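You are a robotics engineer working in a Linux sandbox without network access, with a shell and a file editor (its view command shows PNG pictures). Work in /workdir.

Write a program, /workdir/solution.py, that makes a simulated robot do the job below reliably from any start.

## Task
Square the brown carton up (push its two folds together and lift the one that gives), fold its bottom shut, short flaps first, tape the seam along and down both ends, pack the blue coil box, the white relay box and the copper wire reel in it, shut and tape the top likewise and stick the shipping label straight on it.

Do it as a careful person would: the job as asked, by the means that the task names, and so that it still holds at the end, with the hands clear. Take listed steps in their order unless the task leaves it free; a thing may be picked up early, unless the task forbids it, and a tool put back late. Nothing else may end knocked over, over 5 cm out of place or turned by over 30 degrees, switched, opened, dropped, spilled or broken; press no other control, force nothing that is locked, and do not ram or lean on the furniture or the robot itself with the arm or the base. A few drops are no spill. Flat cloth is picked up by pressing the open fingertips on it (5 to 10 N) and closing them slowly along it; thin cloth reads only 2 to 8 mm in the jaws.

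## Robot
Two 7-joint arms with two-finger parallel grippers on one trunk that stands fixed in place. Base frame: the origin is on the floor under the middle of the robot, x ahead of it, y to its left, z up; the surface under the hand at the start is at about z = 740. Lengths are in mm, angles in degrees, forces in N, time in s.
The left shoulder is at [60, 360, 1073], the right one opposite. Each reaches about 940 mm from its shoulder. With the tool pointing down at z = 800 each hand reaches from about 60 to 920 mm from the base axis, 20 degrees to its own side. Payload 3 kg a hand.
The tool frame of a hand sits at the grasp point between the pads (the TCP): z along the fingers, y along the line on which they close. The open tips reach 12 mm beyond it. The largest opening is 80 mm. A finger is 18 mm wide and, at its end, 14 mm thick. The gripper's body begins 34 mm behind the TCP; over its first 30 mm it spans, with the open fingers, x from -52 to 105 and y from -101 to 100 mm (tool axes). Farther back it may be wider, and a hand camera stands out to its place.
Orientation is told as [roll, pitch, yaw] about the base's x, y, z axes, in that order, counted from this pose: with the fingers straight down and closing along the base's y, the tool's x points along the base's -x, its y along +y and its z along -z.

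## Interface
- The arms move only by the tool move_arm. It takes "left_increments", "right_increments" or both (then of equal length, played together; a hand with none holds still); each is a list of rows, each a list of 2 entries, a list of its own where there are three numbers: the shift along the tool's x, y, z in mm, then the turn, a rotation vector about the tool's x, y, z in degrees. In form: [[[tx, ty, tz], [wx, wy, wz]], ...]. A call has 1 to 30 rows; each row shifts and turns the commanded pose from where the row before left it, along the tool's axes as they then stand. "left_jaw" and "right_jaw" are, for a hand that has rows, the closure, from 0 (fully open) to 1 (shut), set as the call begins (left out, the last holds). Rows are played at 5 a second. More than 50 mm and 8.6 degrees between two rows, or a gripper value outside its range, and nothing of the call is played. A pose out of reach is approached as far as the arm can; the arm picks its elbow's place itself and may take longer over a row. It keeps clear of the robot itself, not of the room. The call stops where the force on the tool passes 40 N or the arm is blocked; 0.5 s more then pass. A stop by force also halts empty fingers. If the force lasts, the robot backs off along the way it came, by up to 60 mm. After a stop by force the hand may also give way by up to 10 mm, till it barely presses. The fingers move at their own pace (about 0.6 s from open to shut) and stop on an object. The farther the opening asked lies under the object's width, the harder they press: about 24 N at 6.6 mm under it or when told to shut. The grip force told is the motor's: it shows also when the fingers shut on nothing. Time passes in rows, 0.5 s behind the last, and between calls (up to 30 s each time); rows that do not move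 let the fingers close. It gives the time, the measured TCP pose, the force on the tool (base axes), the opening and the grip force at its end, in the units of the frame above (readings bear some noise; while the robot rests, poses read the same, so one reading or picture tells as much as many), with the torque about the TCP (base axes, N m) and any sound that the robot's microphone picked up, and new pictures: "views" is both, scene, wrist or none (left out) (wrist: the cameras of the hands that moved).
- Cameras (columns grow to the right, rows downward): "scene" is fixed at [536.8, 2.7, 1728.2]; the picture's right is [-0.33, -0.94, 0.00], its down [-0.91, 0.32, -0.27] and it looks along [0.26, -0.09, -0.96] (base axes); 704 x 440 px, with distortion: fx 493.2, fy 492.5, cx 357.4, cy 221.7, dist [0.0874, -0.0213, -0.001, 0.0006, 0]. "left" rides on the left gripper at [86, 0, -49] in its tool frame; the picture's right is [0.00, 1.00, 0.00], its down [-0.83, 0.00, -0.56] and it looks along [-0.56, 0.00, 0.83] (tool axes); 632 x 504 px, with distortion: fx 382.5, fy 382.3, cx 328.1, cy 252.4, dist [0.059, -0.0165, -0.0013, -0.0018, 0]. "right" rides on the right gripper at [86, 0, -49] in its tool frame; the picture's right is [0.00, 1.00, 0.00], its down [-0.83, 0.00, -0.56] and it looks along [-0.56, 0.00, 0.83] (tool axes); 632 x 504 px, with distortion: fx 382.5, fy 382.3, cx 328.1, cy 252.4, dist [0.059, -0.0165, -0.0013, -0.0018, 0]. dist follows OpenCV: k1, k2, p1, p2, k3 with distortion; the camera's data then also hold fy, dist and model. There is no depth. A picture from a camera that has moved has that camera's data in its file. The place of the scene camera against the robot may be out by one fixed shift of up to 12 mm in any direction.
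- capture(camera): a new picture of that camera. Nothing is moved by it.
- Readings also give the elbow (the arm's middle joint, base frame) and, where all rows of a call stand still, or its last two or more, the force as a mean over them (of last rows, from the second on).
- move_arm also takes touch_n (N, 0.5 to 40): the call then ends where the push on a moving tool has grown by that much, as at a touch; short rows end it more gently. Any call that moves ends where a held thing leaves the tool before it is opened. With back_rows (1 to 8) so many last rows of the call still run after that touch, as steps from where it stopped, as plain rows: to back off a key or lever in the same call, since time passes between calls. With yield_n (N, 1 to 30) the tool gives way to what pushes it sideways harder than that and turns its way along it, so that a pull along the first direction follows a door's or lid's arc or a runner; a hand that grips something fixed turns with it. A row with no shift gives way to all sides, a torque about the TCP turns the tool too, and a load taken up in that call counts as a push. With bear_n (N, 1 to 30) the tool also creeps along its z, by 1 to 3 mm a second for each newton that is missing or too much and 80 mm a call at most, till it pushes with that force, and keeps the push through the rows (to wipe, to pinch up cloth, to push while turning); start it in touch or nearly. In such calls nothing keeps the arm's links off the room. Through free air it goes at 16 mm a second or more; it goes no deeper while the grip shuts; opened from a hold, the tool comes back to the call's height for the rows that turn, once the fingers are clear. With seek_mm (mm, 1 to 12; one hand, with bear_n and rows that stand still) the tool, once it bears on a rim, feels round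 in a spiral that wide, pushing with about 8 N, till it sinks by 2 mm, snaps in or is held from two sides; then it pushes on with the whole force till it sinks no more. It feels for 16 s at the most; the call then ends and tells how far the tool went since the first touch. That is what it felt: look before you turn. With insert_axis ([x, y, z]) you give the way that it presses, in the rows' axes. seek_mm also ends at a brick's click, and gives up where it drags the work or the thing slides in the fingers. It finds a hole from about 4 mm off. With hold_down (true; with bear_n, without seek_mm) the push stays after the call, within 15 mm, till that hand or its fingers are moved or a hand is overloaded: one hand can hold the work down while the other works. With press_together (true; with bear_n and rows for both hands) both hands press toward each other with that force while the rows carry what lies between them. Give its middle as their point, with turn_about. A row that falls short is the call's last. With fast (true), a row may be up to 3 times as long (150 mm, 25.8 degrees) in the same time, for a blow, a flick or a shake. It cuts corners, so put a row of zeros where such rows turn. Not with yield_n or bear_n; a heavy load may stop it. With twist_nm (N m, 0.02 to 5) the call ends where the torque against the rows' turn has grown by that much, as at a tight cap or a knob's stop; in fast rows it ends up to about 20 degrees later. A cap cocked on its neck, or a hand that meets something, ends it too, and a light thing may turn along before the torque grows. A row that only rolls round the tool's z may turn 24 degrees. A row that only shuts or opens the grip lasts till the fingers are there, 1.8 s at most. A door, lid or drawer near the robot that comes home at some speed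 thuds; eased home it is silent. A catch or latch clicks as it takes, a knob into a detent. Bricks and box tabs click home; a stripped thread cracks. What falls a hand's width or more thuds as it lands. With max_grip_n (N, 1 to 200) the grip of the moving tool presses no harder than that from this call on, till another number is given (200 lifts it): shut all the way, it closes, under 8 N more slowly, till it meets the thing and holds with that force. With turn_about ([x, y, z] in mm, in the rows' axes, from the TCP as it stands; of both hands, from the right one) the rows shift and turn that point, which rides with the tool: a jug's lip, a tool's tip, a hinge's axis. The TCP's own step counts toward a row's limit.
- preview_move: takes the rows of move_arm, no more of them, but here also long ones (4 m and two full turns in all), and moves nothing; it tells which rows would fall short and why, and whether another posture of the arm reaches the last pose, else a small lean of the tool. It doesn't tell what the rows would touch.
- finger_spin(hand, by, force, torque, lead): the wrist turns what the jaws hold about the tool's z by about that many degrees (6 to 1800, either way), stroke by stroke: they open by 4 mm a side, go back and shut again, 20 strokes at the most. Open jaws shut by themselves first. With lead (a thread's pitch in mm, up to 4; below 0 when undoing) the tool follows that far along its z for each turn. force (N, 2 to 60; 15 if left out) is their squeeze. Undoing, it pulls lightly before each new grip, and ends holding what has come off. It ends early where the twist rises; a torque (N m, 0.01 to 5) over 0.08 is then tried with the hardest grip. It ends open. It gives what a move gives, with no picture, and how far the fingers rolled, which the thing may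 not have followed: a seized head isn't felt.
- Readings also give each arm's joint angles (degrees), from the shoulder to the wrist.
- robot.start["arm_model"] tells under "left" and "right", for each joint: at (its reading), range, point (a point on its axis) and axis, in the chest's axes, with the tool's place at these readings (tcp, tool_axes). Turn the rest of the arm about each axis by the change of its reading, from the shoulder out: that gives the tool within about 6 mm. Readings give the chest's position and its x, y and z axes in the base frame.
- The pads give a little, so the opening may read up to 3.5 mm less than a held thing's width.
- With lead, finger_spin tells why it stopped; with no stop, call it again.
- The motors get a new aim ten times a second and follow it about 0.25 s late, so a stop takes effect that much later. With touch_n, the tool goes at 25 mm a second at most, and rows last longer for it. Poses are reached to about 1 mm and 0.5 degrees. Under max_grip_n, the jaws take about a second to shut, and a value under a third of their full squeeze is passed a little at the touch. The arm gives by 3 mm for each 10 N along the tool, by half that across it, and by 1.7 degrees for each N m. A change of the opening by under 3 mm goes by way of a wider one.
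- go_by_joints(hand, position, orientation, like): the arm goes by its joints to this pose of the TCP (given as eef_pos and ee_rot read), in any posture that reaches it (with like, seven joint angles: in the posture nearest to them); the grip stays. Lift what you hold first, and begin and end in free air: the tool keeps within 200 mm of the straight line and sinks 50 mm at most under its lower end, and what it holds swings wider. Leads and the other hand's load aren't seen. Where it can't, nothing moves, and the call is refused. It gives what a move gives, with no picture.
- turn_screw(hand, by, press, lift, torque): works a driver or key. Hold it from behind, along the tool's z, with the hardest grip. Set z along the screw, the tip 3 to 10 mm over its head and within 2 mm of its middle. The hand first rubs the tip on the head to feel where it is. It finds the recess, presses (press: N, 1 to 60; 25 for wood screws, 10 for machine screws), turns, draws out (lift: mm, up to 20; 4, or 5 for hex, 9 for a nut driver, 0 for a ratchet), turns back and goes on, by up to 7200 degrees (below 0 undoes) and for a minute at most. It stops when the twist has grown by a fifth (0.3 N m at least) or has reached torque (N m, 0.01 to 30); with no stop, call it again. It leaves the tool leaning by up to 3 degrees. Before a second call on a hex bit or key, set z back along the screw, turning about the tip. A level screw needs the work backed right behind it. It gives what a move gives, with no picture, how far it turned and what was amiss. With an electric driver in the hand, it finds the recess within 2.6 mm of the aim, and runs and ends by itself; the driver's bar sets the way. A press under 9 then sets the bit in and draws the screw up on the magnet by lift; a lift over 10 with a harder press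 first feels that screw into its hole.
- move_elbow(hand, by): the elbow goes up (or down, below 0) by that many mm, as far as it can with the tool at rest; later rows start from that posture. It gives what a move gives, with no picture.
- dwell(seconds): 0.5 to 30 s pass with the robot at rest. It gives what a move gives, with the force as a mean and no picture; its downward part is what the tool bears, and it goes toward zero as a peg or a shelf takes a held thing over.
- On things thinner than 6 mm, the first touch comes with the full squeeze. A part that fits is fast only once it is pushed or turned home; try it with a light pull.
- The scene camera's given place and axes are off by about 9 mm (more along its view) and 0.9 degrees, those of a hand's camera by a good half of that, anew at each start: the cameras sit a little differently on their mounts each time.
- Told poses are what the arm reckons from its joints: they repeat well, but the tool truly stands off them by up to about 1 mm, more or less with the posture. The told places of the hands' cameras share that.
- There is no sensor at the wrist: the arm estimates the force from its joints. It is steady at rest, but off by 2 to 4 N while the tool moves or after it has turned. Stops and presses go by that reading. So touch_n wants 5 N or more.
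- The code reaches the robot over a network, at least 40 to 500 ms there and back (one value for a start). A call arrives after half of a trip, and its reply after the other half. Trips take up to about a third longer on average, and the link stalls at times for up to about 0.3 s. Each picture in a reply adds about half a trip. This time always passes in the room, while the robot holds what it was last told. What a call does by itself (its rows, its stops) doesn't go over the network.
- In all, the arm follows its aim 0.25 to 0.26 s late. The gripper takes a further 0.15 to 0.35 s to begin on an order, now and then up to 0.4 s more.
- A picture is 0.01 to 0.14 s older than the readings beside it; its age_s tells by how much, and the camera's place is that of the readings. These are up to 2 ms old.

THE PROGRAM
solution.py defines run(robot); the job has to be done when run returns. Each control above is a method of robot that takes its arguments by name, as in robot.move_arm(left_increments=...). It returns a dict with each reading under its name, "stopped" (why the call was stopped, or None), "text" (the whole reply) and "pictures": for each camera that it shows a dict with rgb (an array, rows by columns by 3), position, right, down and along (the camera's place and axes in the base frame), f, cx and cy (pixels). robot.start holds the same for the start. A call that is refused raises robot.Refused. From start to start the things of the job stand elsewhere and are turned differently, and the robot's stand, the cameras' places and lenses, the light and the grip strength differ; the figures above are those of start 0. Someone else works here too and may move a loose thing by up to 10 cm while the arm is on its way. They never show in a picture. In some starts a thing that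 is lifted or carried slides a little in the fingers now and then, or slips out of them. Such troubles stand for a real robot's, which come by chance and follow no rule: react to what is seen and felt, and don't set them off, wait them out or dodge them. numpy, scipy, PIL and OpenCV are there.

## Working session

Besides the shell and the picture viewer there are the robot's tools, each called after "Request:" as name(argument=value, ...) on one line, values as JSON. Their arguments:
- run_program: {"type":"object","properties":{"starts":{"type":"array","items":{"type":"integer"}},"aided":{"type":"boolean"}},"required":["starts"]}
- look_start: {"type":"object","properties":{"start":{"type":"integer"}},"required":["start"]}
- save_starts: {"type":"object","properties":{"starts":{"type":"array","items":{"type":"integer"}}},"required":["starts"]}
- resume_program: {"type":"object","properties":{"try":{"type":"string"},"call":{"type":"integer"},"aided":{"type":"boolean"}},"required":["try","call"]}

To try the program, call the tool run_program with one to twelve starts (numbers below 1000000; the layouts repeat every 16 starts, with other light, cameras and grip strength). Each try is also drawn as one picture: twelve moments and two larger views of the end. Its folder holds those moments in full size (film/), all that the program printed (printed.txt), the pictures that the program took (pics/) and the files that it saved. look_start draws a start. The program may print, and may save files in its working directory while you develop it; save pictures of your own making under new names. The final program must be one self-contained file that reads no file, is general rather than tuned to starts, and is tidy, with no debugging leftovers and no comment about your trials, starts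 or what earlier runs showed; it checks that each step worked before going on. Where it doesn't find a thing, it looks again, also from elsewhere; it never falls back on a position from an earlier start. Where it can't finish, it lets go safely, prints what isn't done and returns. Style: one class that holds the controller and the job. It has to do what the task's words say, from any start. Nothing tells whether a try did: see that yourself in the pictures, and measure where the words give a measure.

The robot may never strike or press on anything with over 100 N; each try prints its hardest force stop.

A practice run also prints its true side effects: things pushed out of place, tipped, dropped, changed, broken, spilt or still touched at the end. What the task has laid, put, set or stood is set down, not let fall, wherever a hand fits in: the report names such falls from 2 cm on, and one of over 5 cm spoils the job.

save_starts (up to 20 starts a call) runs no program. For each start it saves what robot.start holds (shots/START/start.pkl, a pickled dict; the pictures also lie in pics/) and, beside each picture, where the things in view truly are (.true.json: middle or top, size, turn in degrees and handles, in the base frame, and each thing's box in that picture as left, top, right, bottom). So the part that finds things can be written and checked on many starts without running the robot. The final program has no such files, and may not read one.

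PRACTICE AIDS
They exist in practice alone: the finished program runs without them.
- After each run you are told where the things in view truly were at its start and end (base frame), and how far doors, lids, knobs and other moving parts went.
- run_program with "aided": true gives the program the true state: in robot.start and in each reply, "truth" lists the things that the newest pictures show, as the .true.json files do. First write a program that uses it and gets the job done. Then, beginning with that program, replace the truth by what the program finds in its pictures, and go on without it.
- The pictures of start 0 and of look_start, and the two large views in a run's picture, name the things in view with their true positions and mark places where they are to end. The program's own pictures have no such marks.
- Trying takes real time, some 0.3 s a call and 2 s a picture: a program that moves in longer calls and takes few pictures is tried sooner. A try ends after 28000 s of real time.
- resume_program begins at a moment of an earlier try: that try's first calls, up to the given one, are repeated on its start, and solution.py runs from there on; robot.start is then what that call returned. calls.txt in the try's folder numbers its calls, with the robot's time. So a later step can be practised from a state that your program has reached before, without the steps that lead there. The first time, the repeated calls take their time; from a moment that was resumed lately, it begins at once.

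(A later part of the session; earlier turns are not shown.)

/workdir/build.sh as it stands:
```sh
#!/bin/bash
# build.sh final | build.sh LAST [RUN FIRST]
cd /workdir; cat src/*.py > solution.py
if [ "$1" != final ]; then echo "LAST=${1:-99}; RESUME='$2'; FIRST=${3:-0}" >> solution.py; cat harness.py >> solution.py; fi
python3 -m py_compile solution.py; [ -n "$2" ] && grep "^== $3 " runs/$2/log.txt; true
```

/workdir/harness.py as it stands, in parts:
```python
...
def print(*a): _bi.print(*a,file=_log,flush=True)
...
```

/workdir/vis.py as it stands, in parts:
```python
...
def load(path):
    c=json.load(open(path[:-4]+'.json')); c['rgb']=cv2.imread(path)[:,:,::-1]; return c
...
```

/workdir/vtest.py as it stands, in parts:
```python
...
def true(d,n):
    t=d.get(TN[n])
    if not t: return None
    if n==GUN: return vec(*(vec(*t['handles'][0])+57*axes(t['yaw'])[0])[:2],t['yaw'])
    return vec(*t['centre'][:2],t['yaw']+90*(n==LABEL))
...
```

```bash
cd /workdir; sed -n 1,260p src/5_job*
```

```text
    # ------------------------------------------------------------ handling loose things

    def look_again(self, name, hand):
        """Update a thing's place from the hand's newest picture; it must still be about there."""
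        before = self.places[name]
        sight = self.spot(name, [self.pictures[hand]], before, 40)
        if sight is None:
            self.rise(hand, height=1000)
            self.find(name)
            raise RuntimeError(f"the {name} isn't where it was")
        self.places[name] = sight.place
        if (np.linalg.norm(sight.place[:2] - before[:2]) > 15
                or abs(wrap(sight.place[2] - before[2], 0, THINGS[name].period)) > 10):
            raise RuntimeError(f"the {name} has moved")

    def pick(self, name, hand, pose_at, opening, width):
        """Go to a thing, looking at it on the way, and grip it; `pose_at(place)` is the grasp."""
        pose = pose_at(self.places[name])
        hover = shifted(pose, -HOVER * pose[1][:, 2])
        self.travel(**{hand: [shifted(hover, 70 * Z), hover]}, jaws={hand: opening}, views="wrist")
        self.look_again(name, hand)
        pose = pose_at(self.places[name])
        self.move(**{hand: shifted(pose, -45 * pose[1][:, 2])}, step=25, views="wrist")
        self.look_again(name, hand)
        pose = pose_at(self.places[name])
        if self.move(**{hand: pose}, step=10, touch=12):
            raise RuntimeError(f"the fingers met something above the {name}")
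        if abs(self.grip(hand, 0) - width + 1) > 5:
            self.grip(hand, opening)
            raise RuntimeError(f"the {name} isn't well in the jaws")
        self.held[hand] = SimpleNamespace(name=name, pose=pose, opening=opening, width=width)

    def set_down(self, hand, pose, lift):
        """Carry what the hand holds to a pose, lower it till it stands, and let go."""
        held = self.held[hand]
        above = shifted(pose, lift * Z)
        self.rise(hand, height=above[0][2])
        self.travel(**{hand: [above, shifted(pose, 25 * Z)]}, step=30, degrees=7)
        self.move(**{hand: pose}, step=6, touch=8)
        self.grip(hand, held.opening)
        del self.held[hand]
        self.move(**{hand: shifted(self.aim[hand], -HOVER * pose[1][:, 2])}, views="wrist")

    def shift_good(self, name, grasp, spot, setting):
        """Move a good to another place on the table."""
        hand, thing = grasp.hand, THINGS[name]
        other = "left" if hand == "right" else "right"
        if abs(self.aim[other][0][1]) < 500:
            self.park(other)
        self.pick(name, hand, lambda place: self.grasp_pose(name, place, grasp), grasp.opening, thing.size[1])
        start, end = self.aim[hand], self.grasp_pose(name, spot, setting)
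        way = np.vstack([disc(120, 0) * k + start[0] + (end[0] - start[0]) * share
                         for k in (0.3, 0.65, 1) for share in np.linspace(0, 1, 12)])
        obstacles = self.obstacles(name) + [self.carton_solid()]
        lift = next((lift for lift in (45, 60, 100) if clearance(way + (lift - 30) * Z, obstacles) > 8), 200)
        self.set_down(hand, end, lift)
        self.places[name] = spot
        self.look_again(name, hand)
        self.rise(hand)

    def let_go(self):
        """Put back what the hands still hold, and take them up and off everything."""
        for hand in HANDS:
            try:
                held = self.held.get(hand)
                if held and self.opening(hand) > held.width / 2 and held.name != LABEL:
                    self.set_down(hand, held.pose, 180)
                elif held:
                    del self.held[hand]
                elif self.opening(hand) < 10:
                    self.grip(hand, 40)
                self.rise(hand, height=max(1000, self.aim[hand][0][2] + 20))
            except RuntimeError as trouble:
                print(f"Taking the {hand} hand away: {trouble}")

    # ------------------------------------------------------------ erecting the carton

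    def make_room(self):
        """Choose where to open the carton, and move the goods that are in the way."""
        self.site = self.choose_site()
        keep_free = np.vstack([self.opening_room(self.site)[0], self.working_room()])
        keep_free = keep_free[keep_free[:, 2] < TABLE + 65]
        for _ in range(6):
            in_the_way = [name for name in GOODS if clearance(keep_free, self.solids(name)) < 12]
            awkward = [name for name in GOODS if not self.packing_grasps(name, self.places[name])]
            names = sorted({*in_the_way, *awkward}, key=lambda name: self.places[name][1])
            plans = ((name, self.plan_shift(name, keep_free)) for name in names)
            name, plan = next(((name, plan) for name, plan in plans if plan), (None, None))
            if plan is None:
                break
            self.shift_good(name, *plan)
        if in_the_way:
            raise RuntimeError("there is no room for " + " and ".join(in_the_way))

    def drag(self, start, end, height):
        """Slide the carton along the table under the right hand's open fingertips."""
        def pose(place, up):
            return at_tip(on_table(place, height + up), leaning(-axes(place[2])[0], 0))

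        self.travel(right=[pose(start, 150), pose(start, 25)], jaws={"right": 80})
        self.move(right=pose(start, -7), step=8, rest=1)
        self.move(right=pose(end, -7), step=12, degrees=3, rest=1)
        self.move(right=pose(end, 150))

    def square_up(self):
        """Open the flat carton and fold it beyond square, so that it springs back to square."""
        for _ in range(6):
            state = self.view_carton()
            if state[3] > 70:
                return
            if state[3] > 18:
                self.overfold(state[:3], state[3])
            elif (abs(state[:3] - self.site) > (12, 12, 4)).any():
                middles = [place - vec(*axes(place[2])[1][:2], 0) * SHORT for place in (state[:3], self.site)]
                self.drag(*middles, 11.6)
            else:
                self.pop_open(state[:3])
        raise RuntimeError("the carton doesn't stay square")

    def pop_open(self, site):
        """Push the two folds together and lift the right one, which gives."""
        self.travel([at_left_fold(site, 0, 12, 120), at_left_fold(site, 0, 12, 25)],
                    [at_right_fold(site, 0, -12, 125), at_right_fold(site, 0, -12, 30)],
                    jaws={"left": 56, "right": 56})
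        self.move(at_left_fold(site, 0, 10, 1.2), at_right_fold(site, 0, -10, 6.2), step=10)
        self.move(at_left_fold(site, 0, -11, 1.2), at_right_fold(site, 0, 11, 6.2), step=5, rest=2)
        self.move(right=at_right_fold(site, 0, 11, 31), step=6, rest=2)
        self.move(at_left_fold(site, 0, -4, 1.2), at_right_fold(site, 20, 6), step=6, rest=1)
        self.move(right=[at_right_fold(site, angle, 4) for angle in range(25, 46, 5)], step=10, rest=1)
        self.move(left=at_left_fold(site, 22, -2, 7.6), step=10)
        self.move(right=[at_right_fold(site, angle, 2) for angle in (50, 55, 60)], step=10, rest=4)
        self.move(right=[at_right_fold(site, 45, -1), at_right_fold(site, 30, -6),
                         at_right_fold(site, 22, -20)], step=12)
        self.move([at_left_fold(site, 22, 15, 14), at_left_fold(site, 10, 30, 180)],
                  [at_right_fold(site, 22, -22, 10), at_right_fold(site, 22, -22, 130)])

    def overfold(self, site, angle):
        """Lead the risen fold over to the other side, as far as the creases go, and back."""
        beside = astride_fold(site, angle, -10, -10)
        self.travel([at_left_fold(site, 12, 20, 130), at_left_fold(site, 12, 14, 25)],
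                    [shifted(beside, 80 * Z), shifted(beside, 25 * Z)], jaws={"left": 56, "right": 50})
        self.move(at_left_fold(site, 12, 12, 3.6), astride_fold(site, angle, -3, -8), step=12)
        self.move(at_left_fold(site, 12, 1.5, 3.6), astride_fold(site, angle, 2, 2), step=5)
        self.move(at_left_fold(site, 24, 2.5, 7.6),
                  [astride_fold(site, a, 3, 2) for a in np.linspace(angle, 72, 8)[1:]], step=10)
        self.move(right=[astride_fold(site, a, 6, 1) for a in (77, 82)], step=10, rest=1)
        self.move(left=[at_left_fold(site, 24, 20, 14), at_left_fold(site, 24, 70, 150),
                        at_left_fold(site, 0, 220, 250)])
        self.move(right=[astride_fold(site, a, 6) for a in np.linspace(87, 133, 11)], step=10, rest=10)
        self.move(right=[astride_fold(site, a, 0) for a in range(125, 74, -10)], step=15, rest=1)
        self.move(right=shifted(self.aim["right"], 100 * Z - 30 * axes(site[2])[1]))

    def tumble(self, tumble, start, end, stance, state):
        """Squeeze the carton between both hands, turn it, and see that it is as meant."""
        def both(*pairs):
            return {hand: list(poses) for hand, poses in zip(HANDS, zip(*pairs))}

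        def at(progress, lift, press):
            return tumbling(tumble, start, end, progress, lift, press)

        self.travel(**both(at(0, 110, -40), at(0, 0, -18)), jaws={"left": 44, "right": 44})
        try:
            self.move(**both(at(0, 0, 5)), step=6, rest=2)
            if (self.force("left") - self.force("right")) @ axes(start[2])[1] < 8:
                raise RuntimeError("the carton isn't between the hands")
            self.move(**both(*(at(k, 11, 5) for k in np.linspace(0, 1, 10))), step=15, degrees=5)
            self.move(**both(at(1, -1, 5)), step=4, rest=1)
        finally:
            w = axes(end[2])[1]
            self.move(*(shifted(self.aim[hand], 23 * side * w) for hand, side in HANDS.items()), step=10)
        self.move(**both(at(1, 130, -45)))
        before = self.stance, self.carton
        self.stance, self.carton = stance, state
        try:
            self.view_carton()
        except RuntimeError:
            self.stance, self.carton = before
            raise

    def stand_up(self):
        """Stand the squared carton on its top flaps."""
        state = self.find_carton() if len(self.pictures) == 3 else self.view_carton()
        start = state[:3] - vec(*axes(state[2])[1][:2], 0) * 112 * cos(state[3]) / sin(state[3])
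        self.tumble(STAND_UP, start, STANDING, "bottom up", vec(*STANDING[:2], STANDING[2] - 90, 88, 0, 0, 0, 0))

    def turn_over(self):
        """Turn the carton end over end, in two quarter turns, onto its taped bottom."""
        state = self.view_carton()
        if self.stance == "bottom up" and (abs(state[:3] - FLIPPING) > (15, 15, 5)).any():
            self.tumble(SWIVEL, state[:3], FLIPPING, "bottom up", vec(*FLIPPING, *state[3:]))
        if self.stance == "bottom up":
            end = FLIPPING - 15 * X
            self.tumble(ONTO_END, self.carton[:3], end, "on end", vec(*end, 90, 0, 0, 0, 0))
        end = FLIPPING + 20 * X
        self.tumble(ONTO_BOTTOM, self.carton[:3], end, "upright", vec(*end, 90, 0, 0, 0, 0))

    # ------------------------------------------------------------ flaps

    def hinges(self):
        """The middle of each upper flap's hinge, with the direction outward from it."""
        s, w = axes(self.carton[2])
        middle = vec(*self.carton[:2], MIDDLE[self.stance])
        return {FAR: (middle + s * LONG + Z * SHORT_WALL, s), NEAR: (middle - s * LONG + Z * SHORT_WALL, -s),
                LEFT: (middle + w * SHORT + Z * LONG_WALL, w), RIGHT: (middle - w * SHORT + Z * LONG_WALL, -w)}

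    def align(self):
        """Lead the standing carton by its right flap to the working place."""
        for _ in range(3):
            start = (self.find_carton() if len(self.pictures) == 3 else self.view_carton()).copy()
            if (abs(start[:3] - WORK) < (14, 14, 4)).all():
                return
            angle = np.clip(start[RIGHT], -40, 30)

            def pose(progress, up):
                place = start[:3] + (WORK - start[:3]) * progress
                s, w = axes(place[2])
                along = Z * cos(angle) + w * sin(angle)
                hinge = vec(*place[:2], MIDDLE[self.stance] + LONG_WALL + up) - w * (SHORT + CARD / 2)
                return hinge + 58 * along, frame(-along, -s)

            self.travel(right=[pose(0, 90), pose(0, 0)], jaws={"right": 56})
            if self.grip("right", 0) < 0.5:
                raise RuntimeError("the flap isn't in the jaws")
            self.move(right=[pose(k, 1) for k in np.linspace(0.2, 1, 5)], step=15, degrees=5)
            self.grip("right", 40)
            self.move(right=pose(1, 90))
            self.carton[:3] = WORK
        raise RuntimeError("the carton doesn't stay at the working place")

    def splay(self, left_flap, right_flap):
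        """Bend two opposite flaps outward till they stay out of the way."""
        first_lean, last_lean = (20, 5) if left_flap == LEFT else (8, 0)
        for _ in range(3):
            state = self.find_carton() if len(self.pictures) == 3 else self.view_carton()
            if max(state[left_flap], state[right_flap]) < -45:
                return
            hinges = self.hinges()
            start = min(40, max(0, state[left_flap], state[right_flap]))

            def both(*steps):
                return {hand: [inside_flap(*hinges[flap], angle, radius,
                                           np.interp(angle, [-60, 0], [last_lean, first_lean]), gap)
                               for angle, radius, gap in steps]
                        for hand, flap in zip(HANDS, (left_flap, right_flap))}

            self.travel(**both((0, 135, 12 + start), (start, 58, 12)), jaws={"left": 56, "right": 56})
            self.move(**both(*((angle, 58, 0) for angle in np.linspace(start, -110, 12))), step=15, rest=2)
            self.move(**both((-70, 65, 5), (-40, 75, 10), (-25, 140, 10)), step=20)
            self.carton[[left_flap, right_flap]] = -60
        raise RuntimeError("the flaps don't stay spread")

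    def open_out(self):
        self.align()
        self.splay(LEFT, RIGHT)
        if self.stance == "upright":
            self.splay(NEAR, FAR)

    def fold_short_flaps(self):
        """Fold both short flaps well in at once; they spring back only part of the way."""
        hinges, first = self.hinges(), np.minimum(self.carton[[NEAR, FAR]], 60)
```

```bash
cd /workdir; sed -n 261,510p src/5_job*; cat src/9_tail*; cat harness.py ptest.py
```

```text
        def both(angles, gap=0.0, up=0.0):
            near, far = angles
            lean = np.interp(far, [-60, 0, 80], [-8, 0, 18])
            radii = np.interp(angles, [20, 80], [58, 40])
            return (shifted(outside_flap(*hinges[NEAR], near, radii[0], 28, gap * 1.8), up * Z),
                    shifted(outside_flap(*hinges[FAR], far, radii[1], lean, gap), up * Z))

        def paths(*pairs):
            return [list(poses) for poses in zip(*pairs)]

        self.travel(*paths(both(first, 12, 110), both(first, 12)), jaws={"left": 56, "right": 56})
        steps = np.linspace(first, (130, 130), int((130 - first.min()) / 10) + 1)
        self.move(*paths(*(both(angles, -2 * (angles.min() < 0)) for angles in steps)), step=12, rest=5)
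        self.move(*paths(both((100, 100)), both((70, 70), 8), both((70, 70), 20, 70)), step=15)
        self.carton[[NEAR, FAR]] = 65

    def astride_seam(self, angle, gap=0.0, up=0.0):
        """The left hand at the left flap's near end; once that is shut, on both long flaps."""
        hinge, w = self.hinges()[LEFT]
        s = axes(self.carton[2])[0]
        if angle < 0:
            point = hinge + w * (CARD * cos(angle) - FLAP * sin(angle) - 2) + Z * (FLAP * cos(angle) - 18)
        else:
            point = hinge + w * (CARD * cos(angle) - 58 * sin(angle)) + Z * (58 * cos(angle) + CARD * sin(angle))
        return at_tip(point + w * (gap - 22) - s * 85 + Z * up, leaning(-s, 45), x=9)

    def shut(self):
        """Fold the short flaps, then the long ones, and leave the left hand holding them down."""
        self.open_out()
        self.unwind("left")
        self.fold_short_flaps()
        self.travel(right=self.lookout("right"), views="both")
        state = self.find_carton()
        if min(state[NEAR], state[FAR]) < 35:
            raise RuntimeError("a short flap hasn't stayed folded")
        s, w = axes(state[2])
        hinge, out = self.hinges()[RIGHT]
        hold = at_tip(hinge + w * (SHORT + 40), frame(0.1 * s - 0.05 * w - Z, w))
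        self.move(left=[shifted(hold, 85 * Z), shifted(hold, 50 * Z)], jaws={"left": 80})
        self.move(left=shifted(hold, -20 * Z), step=12)

        def right(angle, gap=0.0):
            return outside_flap(hinge + 20 * s, out, angle, 58 if angle < 50 else 50, 42, gap)

        first = state[RIGHT]
        self.travel(right=[shifted(right(first, 24), 70 * Z), right(first, 24)], jaws={"right": 40})
        self.move(right=[right(angle, -2) for angle in np.linspace(first, 45, 8)], step=15)
        self.move(right=[right(angle) for angle in (55, 65, 75, 85, 92, 96)], step=10, rest=2)
        if self.force("right")[2] < 5:
            raise RuntimeError("the right flap isn't under the fingers")
        self.move(left=[shifted(hold, 15 * Z), shifted(hold, 70 * Z + 20 * w),
                        shifted(hold, 100 * Z + 60 * w - 60 * s)], views="both")
        self.carton[[NEAR, FAR, RIGHT]] = 90
        first = self.find_carton()[LEFT]
        self.travel(left=[self.astride_seam(first, 18, 70), self.astride_seam(first, 18)], jaws={"left": 44})
        self.move(left=[self.astride_seam(angle) for angle in np.linspace(first, 45, 8)], step=15)
        self.move(left=[*(self.astride_seam(angle) for angle in (55, 65, 75, 85, 92, 98)),
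                        self.astride_seam(98, 0, -5)], step=10, rest=2)
        self.move(right=[shifted(self.aim["right"], 50 * Z - 30 * w), self.lookout("right")], views="both")
        self.carton[LEFT] = 90
        if self.find_carton()[4:].min() < 70:
            raise RuntimeError("the flaps aren't shut")

    # ------------------------------------------------------------ taping

    def top(self):
        """The middle of the shut carton's upper face."""
        return vec(*self.carton[:2], MIDDLE[self.stance] + LONG_WALL + CARD / 2)

    def take_gun(self):
        def grasp(place):
            return on_table(place, 28.6), leaning(-axes(place[2])[0], 0)

        self.travel(right=(vec(560, -500, 1050), TOOL_DOWN))
        self.unwind("right")
        self.pick(GUN, "right", grasp, 60, 22.5)

    def roll_tape(self):
        """Run the gun up the far end, along the seam and down the near end, and cut the tape."""
        top, yaw, end = self.top(), self.carton[2], LONG + CARD
        s, w = axes(yaw)

        def at(*point):
            return rolling(top, yaw, *point)

        def roll(*points):
            self.move(right=[at(*point) for point in points], step=8, degrees=4, rest=3)

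        self.move(right=[shifted(self.aim["right"], 200 * Z), shifted(at(138, 20, 90, 80, 0), -150 * w),
                         at(138, 20, 90, 88, 0)], step=30, degrees=6, views="wrist")
        self.call("move_elbow", hand="right", by=150)
        self.move(right=at(126, -44, 90, 88, 0), step=20)
        roll((end, -44, 90, 88, 9))
        roll((end, -3, 90, 88, 9))
        roll(*((end, 0, slope, 76 + slope / 9, 8) for slope in (70, 45, 20, 0)),
             (105, 0, 0, 75, 9), (60, 0, 0, 68, 9), (0, 0, 0, 65, 9))
        pin = outside_flap(top - CARD * Z + SHORT * w - 20 * s, w, 90, 22, 42)
        self.move(left=[shifted(self.aim["left"], 37 * Z - 10 * s),
                        shifted(self.aim["left"], 52 * Z + 110 * w - 20 * s), shifted(pin, 40 * Z)],
                  jaws={"left": 40})
        self.move(left=shifted(pin, -7 * Z), step=10)
        roll((-50, 0, 0, 55, 9), (-105, 0, 0, 46, 9))
        roll(*((-end, 0, -slope, 45 - slope / 18, 7) for slope in (0, 20, 40, 60, 75, 90)))
        roll((-end, -8, -90, 38, 12), (-end, -18, -90, 36, 19), (-end, -38, -90, 36, 19))
        for pitch in (40, 44, 48, 52):
            roll((-end, -38, -90, pitch, 16))
            if "snap" in self.heard:
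                break
        self.move(right=[at(-135, -45, -90, pitch, 0), at(-170, -40, -90, pitch, 0),
                         shifted(at(-168, 100, -90, 48, 0), -60 * w)], step=20)
        self.move(left=[shifted(pin, 50 * Z + 30 * w), self.lookout("left")])

    def tape_seen(self):
        """Look at both ends and the top; returns the pictures."""
        top, (s, w) = self.top(), axes(self.carton[2])
        self.travel(looking(top - 230 * s + 90 * Z, top - 113 * s - 40 * Z),
                    looking(top + 220 * s - 90 * w + 90 * Z, top + 113 * s - 40 * Z), views="both")
        self.rise(*HANDS, height=1050)
        return True

    def seal(self):
        """Shut the flaps on top and tape them."""
        self.shut()
        self.take_gun()
        self.roll_tape()
        self.set_down("right", self.held["right"].pose, 230)
        self.look_again(GUN, "right")
        self.view_carton()
        if not self.tape_seen():
            raise RuntimeError("the tape doesn't cover the seam and both ends")

    # ------------------------------------------------------------ packing and labelling

    def pack(self, name):
        """Set one good on the carton's floor, with the hand turned so that it fits in."""
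        self.open_out()
        self.park("right")
        thing = THINGS[name]
        if not self.packing_grasps(name, self.places[name]):
            plan = self.plan_shift(name, placed(disc(145, 0), self.carton))
            if plan is None:
                raise RuntimeError(f"the {name} can't be reached")
            self.shift_good(name, *plan)
            raise RuntimeError(f"the {name} had to be moved first")
        grasp = self.packing_grasps(name, self.places[name])[0]
        self.pick(name, "left", lambda place: self.grasp_pose(name, place, grasp), grasp.opening, thing.size[1])
        lean, _, _, (along, across, height), roll = thing.pack
        s, w = axes(self.carton[2])
        pose = at_tip(on_table(self.carton, height) + s * along + w * across, turn(w, -roll) @ leaning(-w, lean))
        above = shifted(pose, (190 - height) * Z)
        self.rise("left", height=above[0][2])
        self.travel(left=[above, shifted(pose, 40 * Z)], step=35)
        self.move(left=pose, step=8, rest=2)
        self.grip("left", thing.size[1] + (22 if roll else 10))
        del self.held["left"], self.places[name]
        self.move(left=[shifted(pose, 20 * Z - 0.3 * roll * s), shifted(above, -roll * s)], step=20, views="both")

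    def pinching(self, place, back=0.0, up=0.0):
        """The left jaws above and below the label's free end."""
        ahead, left = axes(place[2])
        return at_tip(on_table(place, 74.6 + up) - ahead * (36 + back), frame(ahead - Z, left))

    def take_label(self):
        """Pinch the label's free end and peel it off upward."""
        def room(shift):
            poses = [self.pinching(self.places[LABEL], back, up) for back, up in ((0, 0), (45, 0), (45, 60))]
            return clearance(hand_points(poses, 44), [self.carton_solid(self.carton + np.pad(shift, (0, 6)))])

        state = self.view_carton()
        w = axes(state[2])[1][:2]
        shift = next((-k * w for k in range(0, 100, 15) if room(-k * w) > 12), -100 * w)
        if shift.any():
            self.drag(state[:3], state[:3] + vec(*shift, 0), self.top()[2] - TABLE)
            self.carton[:2] += shift
            self.view_carton()
        place = self.places[LABEL]
        ahead = axes(place[2])[0]
        self.travel(left=looking(on_table(place, 260) - 190 * ahead, on_table(place, 75)), views="wrist")
        self.look_again(LABEL, "left")
        place = self.places[LABEL]
        self.travel(left=[self.pinching(place, 45, 80), self.pinching(place, 45)], jaws={"left": 44})
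        self.move(left=self.pinching(place), step=12)
        self.grip("left", 0)
        self.held["left"] = SimpleNamespace(name=LABEL, width=0)
        self.move(left=self.pinching(place, 0, 130), step=10, views="both")

    def stick_label(self):
        """Lay the label on the left flap, free end first, pin it, let go and dab it down."""
        self.take_label()
        s, w = axes(self.carton[2])
        line = self.top() + 38 * w

        def laying(angle, up, back=0.0):
            return at_tip(line + s * (45 - 82 * cos(angle) - back) + Z * (82 * sin(angle) + up), frame(s - Z, w))

        def dabbing(along, up):
            return at_tip(line + s * along + Z * up, leaning(s, 20), x=9)

        self.travel(left=[laying(53, 50), laying(53, 8)], step=30)
        self.move(left=[laying(53, -2), laying(45, -2), laying(35, -2), laying(25, -2), laying(15, -1),
                        laying(9, 0)], step=8, views="both")
        self.travel(right=[dabbing(85, 110), dabbing(85, 20)], jaws={"right": 16})
        self.move(right=[dabbing(34, 12), dabbing(34, -4)], step=8, rest=1)
        self.move(left=laying(9, 6), jaws={"left": 14}, rest=4)
        del self.held["left"], self.places[LABEL]
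        self.move(left=[laying(9, 6, 15), laying(9, 6, 40)], step=6)
        self.move(left=shifted(laying(9, 90, 60), 130 * w))
        for along in (5, -20, -45):
            self.move(right=[dabbing(along + 25, 15), dabbing(along, 15), dabbing(along, -4)], step=10, rest=1)
        self.move(right=[dabbing(-45, 30), dabbing(-45, 110)])
        self.view_carton()

    # ------------------------------------------------------------ the job

    def steps(self):
        return [("find the things", self.survey),
                ("make room", self.make_room),
                ("square the carton up", self.square_up),
                ("stand it up", self.stand_up),
                ("shut and tape the bottom", self.seal),
                ("turn it over", self.turn_over),
                *((f"pack the {name}", lambda name=name: self.pack(name)) for name in GOODS),
                ("shut and tape the top", self.seal),
                ("stick the label on", self.stick_label)]

    def attempt(self, title, step):
        for _ in range(4):
            try:
                step()
                return True
            except RuntimeError as trouble:
                print(f"Trying to {title}: {trouble}")
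                self.let_go()
        return False

    def run(self):
        steps = self.steps()
        while steps and self.attempt(*steps[0]):
            steps.pop(0)
        self.attempt("take the hands away", lambda: self.park(*HANDS))
        print("Not done: " + "; ".join(title for title, _ in steps) if steps else "The job is done.")


def run(robot):
    CartonPacker(robot).run()


# ======== development harness ========
import os as _os, pickle as _pk, time as _tm, builtins as _bi, traceback as _tb
np.set_printoptions(precision=1,suppress=True,linewidth=250)
_log=open('log.txt','w')
def print(*a): _bi.print(*a,file=_log,flush=True)
_TN={GUN:'red tape gun'}
class Dev(CartonPacker):
    truth={}; n=0; fresh=[]
    def call(s,control,**k):
        t=_tm.process_time(); r=super().call(control,**k); s.n+=1
        for x in r.get('truth') or []: s.truth[x['name']]=x
        s.fresh=r.get('truth') or s.fresh
        if r.get('pictures'):
            _os.makedirs('rec',exist_ok=True)
            _pk.dump(dict(readings={a:b for a,b in s.readings.items() if a not in('pictures',)},truth=s.fresh,state=s.dump(),
                pictures={c:{**p,'rgb':cv2.imencode('.png',np.uint8(p['rgb'])[:,:,::-1])[1]} for c,p in r['pictures'].items()}),open('rec/%03d.pkl'%s.n,'wb'))
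        return r
    def dump(s): return {a:b for a,b in vars(s).items() if a not in('robot','pictures','readings')}
    def where(s): return '>'.join(f.name for f in _tb.extract_stack()[:-2] if f.filename.endswith('solution.py') and f.name not in('run','attempt','<lambda>','<module>','move','travel','spot_carton','find_carton'))
    def move(s,left=None,right=None,**k):
        try: return super().move(left,right,**k)
        finally:
            o=''
            for h,p in(('left',left),('right',right)):
                if p is None: continue
                g=p if isinstance(p,tuple) else p[-1]; P,R=s.pose(h); q=np.array(s.readings[h+'_joint angles'])
                lim=np.minimum(q-[-164,-99,-164,6,-164,-33,-209],[164,99,164,174,164,179,119]-q)
                o+=' %s%s e%.1f F%s w%.1f'%(h[0],P.round().astype(int),np.linalg.norm(P-g[0]),s.force(h).round().astype(int),s.opening(h))+(' LIM%d=%d'%(lim.argmin()+1,q[lim.argmin()]) if lim.min()<8 else '')
                if h=='right' and 'right' in s.held: o+=' T%.2f el%d'%(vec(*s.readings['right_wrist_torque'])@R[:,2],s.readings['right_elbow'][2])
            print('%3d %5.1f %s%s %s %s%s'%(s.n,s.readings['time_s'],s.where(),o,s.heard[:60],'PIC' if k.get('views') else '',' STOP '+s.readings['stopped'][:100] if s.readings['stopped'] else ''))
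            if k.get('views') and s.held: s.inhand()
    def inhand(s):
        for h,t in s.held.items():
            for x in s.fresh:
                if x['name']==_TN.get(t.name,t.name): P,R=s.pose(h); print('      inhand',t.name,R.T@(vec(*x['centre'])-P))
    def true_place(s,n):
        t=next((x for x in s.fresh if x['name']==_TN.get(n,n)),None)
        if not t: return None
        if n==GUN: return vec(*(vec(*t['handles'][0])+57*axes(t['yaw'])[0])[:2],t['yaw']) if 'handles' in t else None
        return vec(*t['centre'][:2],t['yaw']+90*(n==LABEL))
    def spot(s,n,pics,near=None,span=125):
        r=super().spot(n,pics,near,span)
        if 'calibrate' not in s.where():
            t=s.true_place(n); e=None
            if r and t is not None: e=r.place-t; e[2]=wrap(e[2],0,THINGS[n].period)
            print('      spot',n,[p.camera for p in pics],r and '%s sc%.2f sh%.2f'%(r.place,r.score,r.share),'err',e, '' if r else t)
        return r
    def spot_carton(s,pics,guess,span=125,swing=20):
        r=super().spot_carton(pics,guess,span,swing)
        if 'calibrate' not in s.where():
            T={x['name'][13:]:x for x in s.fresh if x['name'].startswith('brown carton')}; e=''
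            if '' in T:
                c=vec(*T['']['centre'])
                if s.stance=='lying': e=r.place[:3]-vec(*c[:2],T['']['yaw']+90)
                else:
                    f=carton_plates(r.place,s.stance)[[1,3]].mean(1); d=f-c; d=d[np.linalg.norm(d,axis=1).argmin()]
                    e=vec(*d,wrap(r.place[2]-T['']['yaw'],0,90))
            print('      carton',s.stance,''.join(p.camera[0] for p in pics),r.place.round().astype(int),'sc%.2f sh%.2f'%(r.score,r.share),'err',e,' '.join(''.join(w[0] for w in n.split())+'=%d'%t['now'] for n,t in sorted(T.items()) if 'now' in t and ('wall' not in n or n=='left wall')))
        return r
    def calibrate(s,pics):
        super().calibrate(pics); print('      mounts',s.mounts)
    def choose_site(s):
        r=super().choose_site(); p,sp=s.opening_room(r); print('      site',r,'room %.0f spare %.0f'%(clearance(p,s.obstacles(*GOODS)),sp),'table',s.table,'clutter',len(s.clutter)); return r
    def attempt(s,title,step):
        titles=[t for t,_ in s.steps()]; k=titles.index(title) if title in titles else -1
        if 0<=k<FIRST: return True
        if k>LAST: return False
        print('== %d %s call %d t %.1f cpu %.0f'%(k,title,s.n,s.readings['time_s'],_tm.process_time()))
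        _pk.dump(s.dump(),open('cp%d.pkl'%k,'wb'))
        return super().attempt(title,step)
def run(robot):
    j=Dev(robot)
    if RESUME: vars(j).update(_pk.load(open('/workdir/runs/%s/cp%d.pkl'%(RESUME,FIRST),'rb')))
    try: j.run()
    except Exception: print(_tb.format_exc()); raise
import sys,pickle,glob,time,numpy as np
from types import SimpleNamespace as NS
exec(''.join(open(f).read() for f in sorted(glob.glob('/workdir/src/*.py'))))
np.set_printoptions(precision=0,suppress=True,linewidth=200)
import json
GUNS={}
for L in map(int,sys.argv[1:]):
    d={}
    for s in(L,L+16):
        for f in glob.glob(f'shots/{s}/pics/*.true.json'):
            for t in json.load(open(f))['things']: d[t['name']]=t
    j=CartonPacker(NS(start=pickle.load(open(f'shots/{L}/start.pkl','rb')))); t0=time.time()
    for n in(*GOODS,LABEL): j.places[n]=vec(*d[n]['centre'][:2],d[n]['yaw']+90*(n==LABEL))
    c=d['brown carton']; j.carton=vec(*c['centre'][:2],c['yaw']+90,2,0,0,0,0)
    g=d.get('red tape gun'); j.places[GUN]=vec(*(vec(*g['handles'][0])+57*axes(g['yaw'])[0])[:2],g['yaw']) if g else vec(725,j.carton[1]-385,j.carton[2]+5)
    m=d.get('masking tape',{'centre':[790,c['centre'][1]+520]})['centre']; j.clutter=[prism(placed(disc(60,35),vec(*m[:2],0)))]; j.table=vec(565,-900),vec(1080,m[1]+75)
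    def sh(name,grasp,spot,setting): print('   move',name,j.places[name],grasp.hand,grasp.lean,round(grasp.heading),'->',spot,round(setting.heading)); j.places[name]=spot
    j.shift_good=sh; c0=j.carton[:3]
    try: j.make_room()
    except RuntimeError as e: print('   FAIL',e)
    p,sp=j.opening_room(j.site); print(L,c0,'site',j.site,'room %.0f spare %.0f work %.0f'%(clearance(p,j.obstacles(*GOODS)),sp,clearance(j.working_room(),j.obstacles(*GOODS))),[len(j.packing_grasps(n,j.places[n])) for n in GOODS],'%.1fs'%(time.time()-t0))
    for n in GOODS:
        if not j.packing_grasps(n,j.places[n]):
            pl=j.places[n]; print('     no pack',n,pl,'label',j.places[LABEL],'table y',j.table[1][1])
            if '-v' in sys.argv[0] or True:
              ob=j.obstacles(n)+[j.carton_solid()]
              for hand,lean in product(HANDS,(0,-15,-28,20)):
                o=''
                for h in(0,180,90,270):
                    g=NS(hand=hand,lean=lean,shift=0,depth=14,heading=pl[2]+h,opening=THINGS[n].size[1]+22)
                    ah=axes(pl[2]+h)[0]; P=at_tip(on_table(pl,22),leaning(-ah,lean))
                    if spare_reach(hand,P)>-10: o+=' |h%d sp%.0f ro%.0f cl%.0f'%(h,spare_reach(hand,P),wrist_roll(hand,P),clearance(hand_points([P],g.opening),ob))
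                if o: print('        ',hand,lean,o)
```

```bash
cd /workdir; cat layouts.py; nproc; for L in 0 4 6 8 12 13; do (python3 ptest.py $L > /tmp/p$L.txt 2>&1 &); done; ./build.sh 0; python3 - <<'E'
import json,glob
for L in range(16):
    d={}
    for s in(L,L+16):
        for f in glob.glob(f'shots/{s}/pics/*.true.json'):
            for t in json.load(open(f))['things']: d[t['name']]=t
    o=''
    for n in ('brown carton','blue coil box','white relay box','copper wire reel','shipping label','red tape gun','masking tape'):
        t=d.get(n)
        o+=' %s'%n[:2]+('(%d,%d,%d)'%(t['centre'][0],t['centre'][1],t['yaw']) if t else '-')
    print(L,o)
E
```

```text
import json,glob,numpy as np,cv2
T={}
for s in range(16):
    d={}
    for f in glob.glob(f'shots/{s}/pics/*.true.json'):
        for t in json.load(open(f))['things']: d[t['name']]=t
    T[s]=d
if __name__=='__main__':
    S=0.32; W,H=int(1300*S),int(620*S)
    M=np.full((H*4,W*4,3),255,np.uint8)
    for s,d in T.items():
        im=M[s//4*H:s//4*H+H,s%4*W:s%4*W+W]
        def px(p): return (int((520-p[1])*S),int((1120-p[0])*S))
        def rect(c,sz,yaw,col,off=(0,0)):
            a=np.radians(yaw); e=np.array([np.cos(a),np.sin(a)]); f=np.array([-e[1],e[0]])
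            P=[np.array(c[:2])+e*(off[0]+i*sz[0]/2)+f*(off[1]+k*sz[1]/2) for i,k in((1,1),(1,-1),(-1,-1),(-1,1))]
            cv2.polylines(im,[np.array([px(p) for p in P])],True,col,1)
        for y in range(-700,500,100): cv2.line(im,px((500,y)),px((1120,y)),(200,200,200) if y else (120,120,120))
        for x in range(600,1120,100): cv2.line(im,px((x,520)),px((x,-780)),(220,220,220))
        for n,t in d.items():
            if n=='brown carton': rect(t['centre'],(370,254),t['yaw'],(0,90,160),(75,0))
            elif 'carton' in n or 'size' not in t: continue
            else: rect(t['centre'],t['size'],t['yaw'],(255,0,0) if 'blue' in n else (0,0,255) if 'gun' in n else (0,150,0) if n in('white relay box','copper wire reel') else (0,0,0))
        cv2.putText(im,str(s),(3,15),0,.5,(0,0,0),1); cv2.rectangle(im,(0,0),(W-1,H-1),(0,0,0))
    cv2.imwrite('pics/a.png',M)
    print(sorted({n for d in T.values() for n in d}))
2
0  br(740,-120,-90) bl(613,32,-2) wh(879,40,-95) co(665,240,-168) sh(843,185,-90) re(764,-491,10) ma(790,405,-90)
1  br(726,-207,-89) bl(679,-17,115) wh(628,133,42) co(811,-6,145) sh(823,175,-109) re(767,-580,-8) ma(790,355,-90)
2  br(723,-187,-88) bl(677,31,150) wh(676,163,-44) co(776,140,91) sh(849,32,-101) re(805,-617,6) ma(790,255,-90)
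3  br(740,-220,-90) bl(718,-38,-81) wh(611,3,-130) co(660,231,88) sh(843,85,-90) re- ma(790,305,-90)
4  br(740,-270,-90) bl(662,25,101) wh(737,-101,116) co(640,178,-68) sh(843,35,-90) re- ma(790,255,-90)
5  br(799,-300,-95) bl(705,-53,-149) wh(641,225,54) co(701,53,-165) sh(854,15,-101) re(762,-648,12) ma(790,255,-90)
6  br(735,-206,-72) bl(752,138,-167) wh(670,275,-43) co(630,69,102) sh(779,9,-92) re- ma(790,305,-90)
7  br(755,-190,-91) bl(750,56,56) wh(638,22,57) co(737,239,-55) sh(843,135,-90) re- ma(790,355,-90)
8  br(708,-200,-84) bl(688,-14,74) wh(717,99,113) co(805,26,61) sh(845,146,-83) re- ma(790,355,-90)
9  br(694,-136,-81) bl(724,60,-120) wh(668,259,141) co(762,212,-32) sh(864,142,-114) re- ma(790,355,-90)
10  br(712,-24,-81) bl(664,168,-26) wh(626,300,-56) co(708,259,-98) sh(869,104,-75) re(764,-393,33) ma(790,405,-90)
11  br(669,-51,-77) bl(650,156,42) wh(591,306,-117) co(674,356,20) sh(852,178,-92) re- ma(790,405,-90)
12  br(740,-111,-97) bl(676,106,-125) wh(779,104,92) co(835,250,-150) sh(893,112,-105) re- ma(840,355,-90)
13  br(699,-214,-77) bl(918,-172,26) wh(679,150,85) co(780,-46,-55) sh(778,100,-72) re- ma(840,305,-90)
14  br(723,-142,-83) bl(715,79,-171) wh(692,269,-22) co(904,272,87) sh(886,103,-99) re- ma(840,405,-90)
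15  br(678,-210,-87) bl(698,84,-157) wh(665,-39,10) co(669,199,94) sh(827,72,-58) re- ma(790,355,-90)
```

Request:
run_program(starts=[9,0,6,13], aided=true)

```text
start 9: the program ran to its end; ended at 38 s after 10 calls; force stops 0; side effects: none; picture: runs/049_start9/film.png
truly, at the start (base frame, mm): brown carton middle [694.0, -136.0, 742.0], turned -81.0 degrees; blue coil box middle [724.0, 60.0, 758.0], turned -120.0 degrees; brown carton inside top [650.0, -143.0, 818.0], turned -81.0 degrees; white relay box middle [668.0, 259.0, 757.0], turned 141.0 degrees; copper wire reel middle [762.0, 212.0, 760.0], turned -32.0 degrees; shipping label middle [864.0, 142.0, 815.0], turned -114.0 degrees; brown carton left bottom flap middle [604.0, -115.0, 748.0], turned to 0.0 degrees (shut 90.0, open 0.0); brown carton front bottom flap middle [606.0, -150.0, 742.0], turned to 0.0 degrees (shut 90.0, open 0.0); brown carton back bottom flap middle [629.0, -298.0, 751.0], turned to 0.0 degrees (shut 90.0, open 0.0); brown carton left wall middle [688.0, -101.0, 748.0], turned to 2.0 degrees (shut 90.0, open 0.0); masking tape middle [790.0, 355.0, 752.0], turned -90.0 degrees; brown carton back wall middle [717.0, -284.0, 751.0], turned to 178.0 degrees (shut 90.0, open 0.0); label feeder middle [894.0, 129.0, 777.0], turned -114.0 degrees; brown carton left top flap middle [772.0, -88.0, 748.0], turned to 0.0 degrees (shut 90.0, open 0.0); brown carton front top flap middle [781.0, -122.0, 742.0], turned to 0.0 degrees (shut 90.0, open 0.0); brown carton back top flap middle [805.0, -270.0, 751.0], turned to 0.0 degrees (shut 90.0, open 0.0)
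truly, at the end (base frame, mm): brown carton middle [694.0, -136.0, 742.0], turned -81.0 degrees; blue coil box middle [724.0, 60.0, 758.0], turned -120.0 degrees; brown carton inside top [650.0, -143.0, 818.0], turned -81.0 degrees; white relay box middle [668.0, 259.0, 757.0], turned 141.0 degrees; copper wire reel middle [762.0, 212.0, 760.0], turned -32.0 degrees; shipping label middle [864.0, 142.0, 815.0], turned -114.0 degrees; brown carton right bottom flap middle [639.0, -332.0, 744.0], turned to -0.0 degrees (shut 90.0, open 0.0)
truly, parts that move: brown carton left bottom flap turns from 90 (shut) to 0 (open) degrees: 0 at the start, 0 to 0 on the way, 0 at the end; brown carton front bottom flap turns from 90 (shut) to 0 (open) degrees: 0 at the start, 0 to 0 on the way, 0 at the end; brown carton back bottom flap turns from 90 (shut) to 0 (open) degrees: 0 at the start, 0 to 0 on the way, 0 at the end; brown carton left wall turns from 90 (shut) to 0 (open) degrees: 2 at the start, 2 to 2 on the way, 2 at the end; brown carton back wall turns from 90 (shut) to 0 (open) degrees: 178 at the start, 178 to 178 on the way, 178 at the end; brown carton left top flap turns from 90 (shut) to 0 (open) degrees: 0 at the start, 0 to 0 on the way, 0 at the end; brown carton front top flap turns from 90 (shut) to 0 (open) degrees: 0 at the start, 0 to 0 on the way, 0 at the end; brown carton back top flap turns from 90 (shut) to 0 (open) degrees: 0 at the start, 0 to 0 on the way, 0 at the end

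start 0: the program ran to its end; ended at 41 s after 10 calls; force stops 0; side effects: none; picture: runs/049_start0/film.png
truly, at the start (base frame, mm): brown carton middle [740.0, -120.0, 742.0], turned -90.0 degrees; blue coil box middle [613.0, 32.0, 758.0], turned -2.0 degrees; brown carton inside top [695.0, -120.0, 818.0], turned -90.0 degrees; white relay box middle [879.0, 40.0, 757.0], turned -95.0 degrees; copper wire reel middle [665.0, 240.0, 760.0], turned -168.0 degrees; shipping label middle [843.0, 185.0, 815.0], turned -90.0 degrees; brown carton back bottom flap middle [651.0, -270.0, 751.0], turned to 0.0 degrees (shut 90.0, open 0.0); brown carton back wall middle [740.0, -270.0, 751.0], turned to 178.0 degrees (shut 90.0, open 0.0); brown carton front bottom flap middle [651.0, -120.0, 742.0], turned to 0.0 degrees (shut 90.0, open 0.0); brown carton back top flap middle [829.0, -270.0, 751.0], turned to 0.0 degrees (shut 90.0, open 0.0); brown carton left bottom flap middle [655.0, -85.0, 748.0], turned to 0.0 degrees (shut 90.0, open 0.0); red tape gun middle [764.0, -491.0, 769.0], turned 10.0 degrees; brown carton left wall middle [740.0, -85.0, 748.0], turned to 2.0 degrees (shut 90.0, open 0.0); brown carton front top flap middle [829.0, -120.0, 742.0], turned to 0.0 degrees (shut 90.0, open 0.0); brown carton left top flap middle [825.0, -85.0, 748.0], turned to 0.0 degrees (shut 90.0, open 0.0)
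truly, at the end (base frame, mm): brown carton middle [740.0, -120.0, 742.0], turned -90.0 degrees; blue coil box middle [613.0, 32.0, 758.0], turned -2.0 degrees; brown carton inside top [695.0, -120.0, 818.0], turned -90.0 degrees; white relay box middle [879.0, 40.0, 757.0], turned -95.0 degrees; copper wire reel middle [665.0, 240.0, 760.0], turned -168.0 degrees; shipping label middle [843.0, 185.0, 815.0], turned -90.0 degrees
truly, parts that move: brown carton back bottom flap turns from 90 (shut) to 0 (open) degrees: 0 at the start, 0 to 0 on the way, 0 at the end; brown carton back wall turns from 90 (shut) to 0 (open) degrees: 178 at the start, 178 to 178 on the way, 178 at the end; brown carton front bottom flap turns from 90 (shut) to 0 (open) degrees: 0 at the start, 0 to 0 on the way, 0 at the end; brown carton back top flap turns from 90 (shut) to 0 (open) degrees: 0 at the start, 0 to 0 on the way, 0 at the end; brown carton left bottom flap turns from 90 (shut) to 0 (open) degrees: 0 at the start, 0 to 0 on the way, 0 at the end; brown carton left wall turns from 90 (shut) to 0 (open) degrees: 2 at the start, 2 to 2 on the way, 2 at the end; brown carton front top flap turns from 90 (shut) to 0 (open) degrees: 0 at the start, 0 to 0 on the way, 0 at the end; brown carton left top flap turns from 90 (shut) to 0 (open) degrees: 0 at the start, 0 to 0 on the way, 0 at the end

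start 6: the program ran to its end; ended at 40 s after 10 calls; force stops 0; side effects: none; picture: runs/049_start6/film.png
truly, at the start (base frame, mm): brown carton middle [735.0, -206.0, 742.0], turned -72.0 degrees; blue coil box middle [752.0, 138.0, 758.0], turned -167.0 degrees; brown carton inside top [693.0, -220.0, 818.0], turned -72.0 degrees; white relay box middle [670.0, 275.0, 757.0], turned -43.0 degrees; copper wire reel middle [630.0, 69.0, 760.0], turned 102.0 degrees; shipping label middle [779.0, 9.0, 815.0], turned -92.0 degrees; brown carton left bottom flap middle [643.0, -199.0, 748.0], turned to 0.0 degrees (shut 90.0, open 0.0); brown carton front bottom flap middle [651.0, -234.0, 742.0], turned to 0.0 degrees (shut 90.0, open 0.0); brown carton back bottom flap middle [698.0, -376.0, 751.0], turned to 0.0 degrees (shut 90.0, open 0.0); brown carton left wall middle [724.0, -172.0, 748.0], turned to 2.0 degrees (shut 90.0, open 0.0); label feeder middle [812.0, 8.0, 777.0], turned -92.0 degrees; masking tape middle [790.0, 305.0, 752.0], turned -90.0 degrees; brown carton back wall middle [782.0, -348.0, 751.0], turned to 178.0 degrees (shut 90.0, open 0.0); brown carton left top flap middle [805.0, -146.0, 748.0], turned to 0.0 degrees (shut 90.0, open 0.0); brown carton front top flap middle [819.0, -178.0, 742.0], turned to 0.0 degrees (shut 90.0, open 0.0)
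truly, at the end (base frame, mm): brown carton middle [735.0, -206.0, 742.0], turned -72.0 degrees; blue coil box middle [752.0, 138.0, 758.0], turned -167.0 degrees; brown carton inside top [693.0, -220.0, 818.0], turned -72.0 degrees; white relay box middle [670.0, 275.0, 757.0], turned -43.0 degrees; copper wire reel middle [630.0, 69.0, 760.0], turned 102.0 degrees; shipping label middle [779.0, 9.0, 815.0], turned -92.0 degrees
truly, parts that move: brown carton left bottom flap turns from 90 (shut) to 0 (open) degrees: 0 at the start, 0 to 0 on the way, 0 at the end; brown carton front bottom flap turns from 90 (shut) to 0 (open) degrees: 0 at the start, 0 to 0 on the way, 0 at the end; brown carton back bottom flap turns from 90 (shut) to 0 (open) degrees: 0 at the start, 0 to 0 on the way, 0 at the end; brown carton left wall turns from 90 (shut) to 0 (open) degrees: 2 at the start, 2 to 2 on the way, 2 at the end; brown carton back wall turns from 90 (shut) to 0 (open) degrees: 178 at the start, 178 to 178 on the way, 178 at the end; brown carton left top flap turns from 90 (shut) to 0 (open) degrees: 0 at the start, 0 to 0 on the way, 0 at the end; brown carton front top flap turns from 90 (shut) to 0 (open) degrees: 0 at the start, 0 to 0 on the way, 0 at the end; brown carton back top flap turns from 90 (shut) to 0 (open) degrees: 0 at the start, 0 to 0 on the way, 0 at the end

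start 13: the program ran to its end; ended at 39 s after 10 calls; force stops 0; side effects: none; picture: runs/049_start13/film.png
truly, at the start (base frame, mm): brown carton middle [699.0, -214.0, 742.0], turned -77.0 degrees; blue coil box middle [918.0, -172.0, 758.0], turned 26.0 degrees; brown carton inside top [656.0, -225.0, 818.0], turned -77.0 degrees; white relay box middle [679.0, 150.0, 757.0], turned 85.0 degrees; copper wire reel middle [780.0, -46.0, 760.0], turned -55.0 degrees; shipping label middle [778.0, 100.0, 815.0], turned -72.0 degrees; brown carton back bottom flap middle [647.0, -381.0, 751.0], turned to 0.0 degrees (shut 90.0, open 0.0); brown carton front bottom flap middle [613.0, -235.0, 742.0], turned to 0.0 degrees (shut 90.0, open 0.0); brown carton left bottom flap middle [608.0, -200.0, 748.0], turned to 0.0 degrees (shut 90.0, open 0.0); brown carton right bottom flap middle [659.0, -414.0, 744.0], turned to -0.0 degrees (shut 90.0, open 0.0); label feeder middle [809.0, 110.0, 777.0], turned -72.0 degrees; brown carton back wall middle [734.0, -360.0, 751.0], turned to 178.0 degrees (shut 90.0, open 0.0); brown carton left wall middle [691.0, -180.0, 748.0], turned to 2.0 degrees (shut 90.0, open 0.0); masking tape middle [840.0, 305.0, 752.0], turned -90.0 degrees; brown carton left top flap middle [773.0, -160.0, 748.0], turned to 0.0 degrees (shut 90.0, open 0.0); brown carton back top flap middle [820.0, -339.0, 751.0], turned to 0.0 degrees (shut 90.0, open 0.0)
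truly, at the end (base frame, mm): brown carton middle [699.0, -214.0, 742.0], turned -77.0 degrees; blue coil box middle [918.0, -172.0, 758.0], turned 26.0 degrees; brown carton inside top [656.0, -225.0, 818.0], turned -77.0 degrees; white relay box middle [679.0, 150.0, 757.0], turned 85.0 degrees; copper wire reel middle [780.0, -46.0, 760.0], turned -55.0 degrees; shipping label middle [778.0, 100.0, 815.0], turned -72.0 degrees; brown carton back bottom flap middle [647.0, -381.0, 751.0], turned to 0.0 degrees (shut 90.0, open 0.0); brown carton right bottom flap middle [659.0, -414.0, 744.0], turned to -0.0 degrees (shut 90.0, open 0.0)
truly, parts that move: brown carton back bottom flap turns from 90 (shut) to 0 (open) degrees: 0 at the start, 0 to 0 on the way, 0 at the end; brown carton front bottom flap turns from 90 (shut) to 0 (open) degrees: 0 at the start, 0 to 0 on the way, 0 at the end; brown carton left bottom flap turns from 90 (shut) to 0 (open) degrees: 0 at the start, 0 to 0 on the way, 0 at the end; brown carton right bottom flap turns from 90 (shut) to 0 (open) degrees: -0 at the start, -0 to -0 on the way, -0 at the end; brown carton back wall turns from 90 (shut) to 0 (open) degrees: 178 at the start, 178 to 178 on the way, 178 at the end; brown carton left wall turns from 90 (shut) to 0 (open) degrees: 2 at the start, 2 to 2 on the way, 2 at the end; brown carton left top flap turns from 90 (shut) to 0 (open) degrees: 0 at the start, 0 to 0 on the way, 0 at the end; brown carton back top flap turns from 90 (shut) to 0 (open) degrees: 0 at the start, 0 to 0 on the way, 0 at the end
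```

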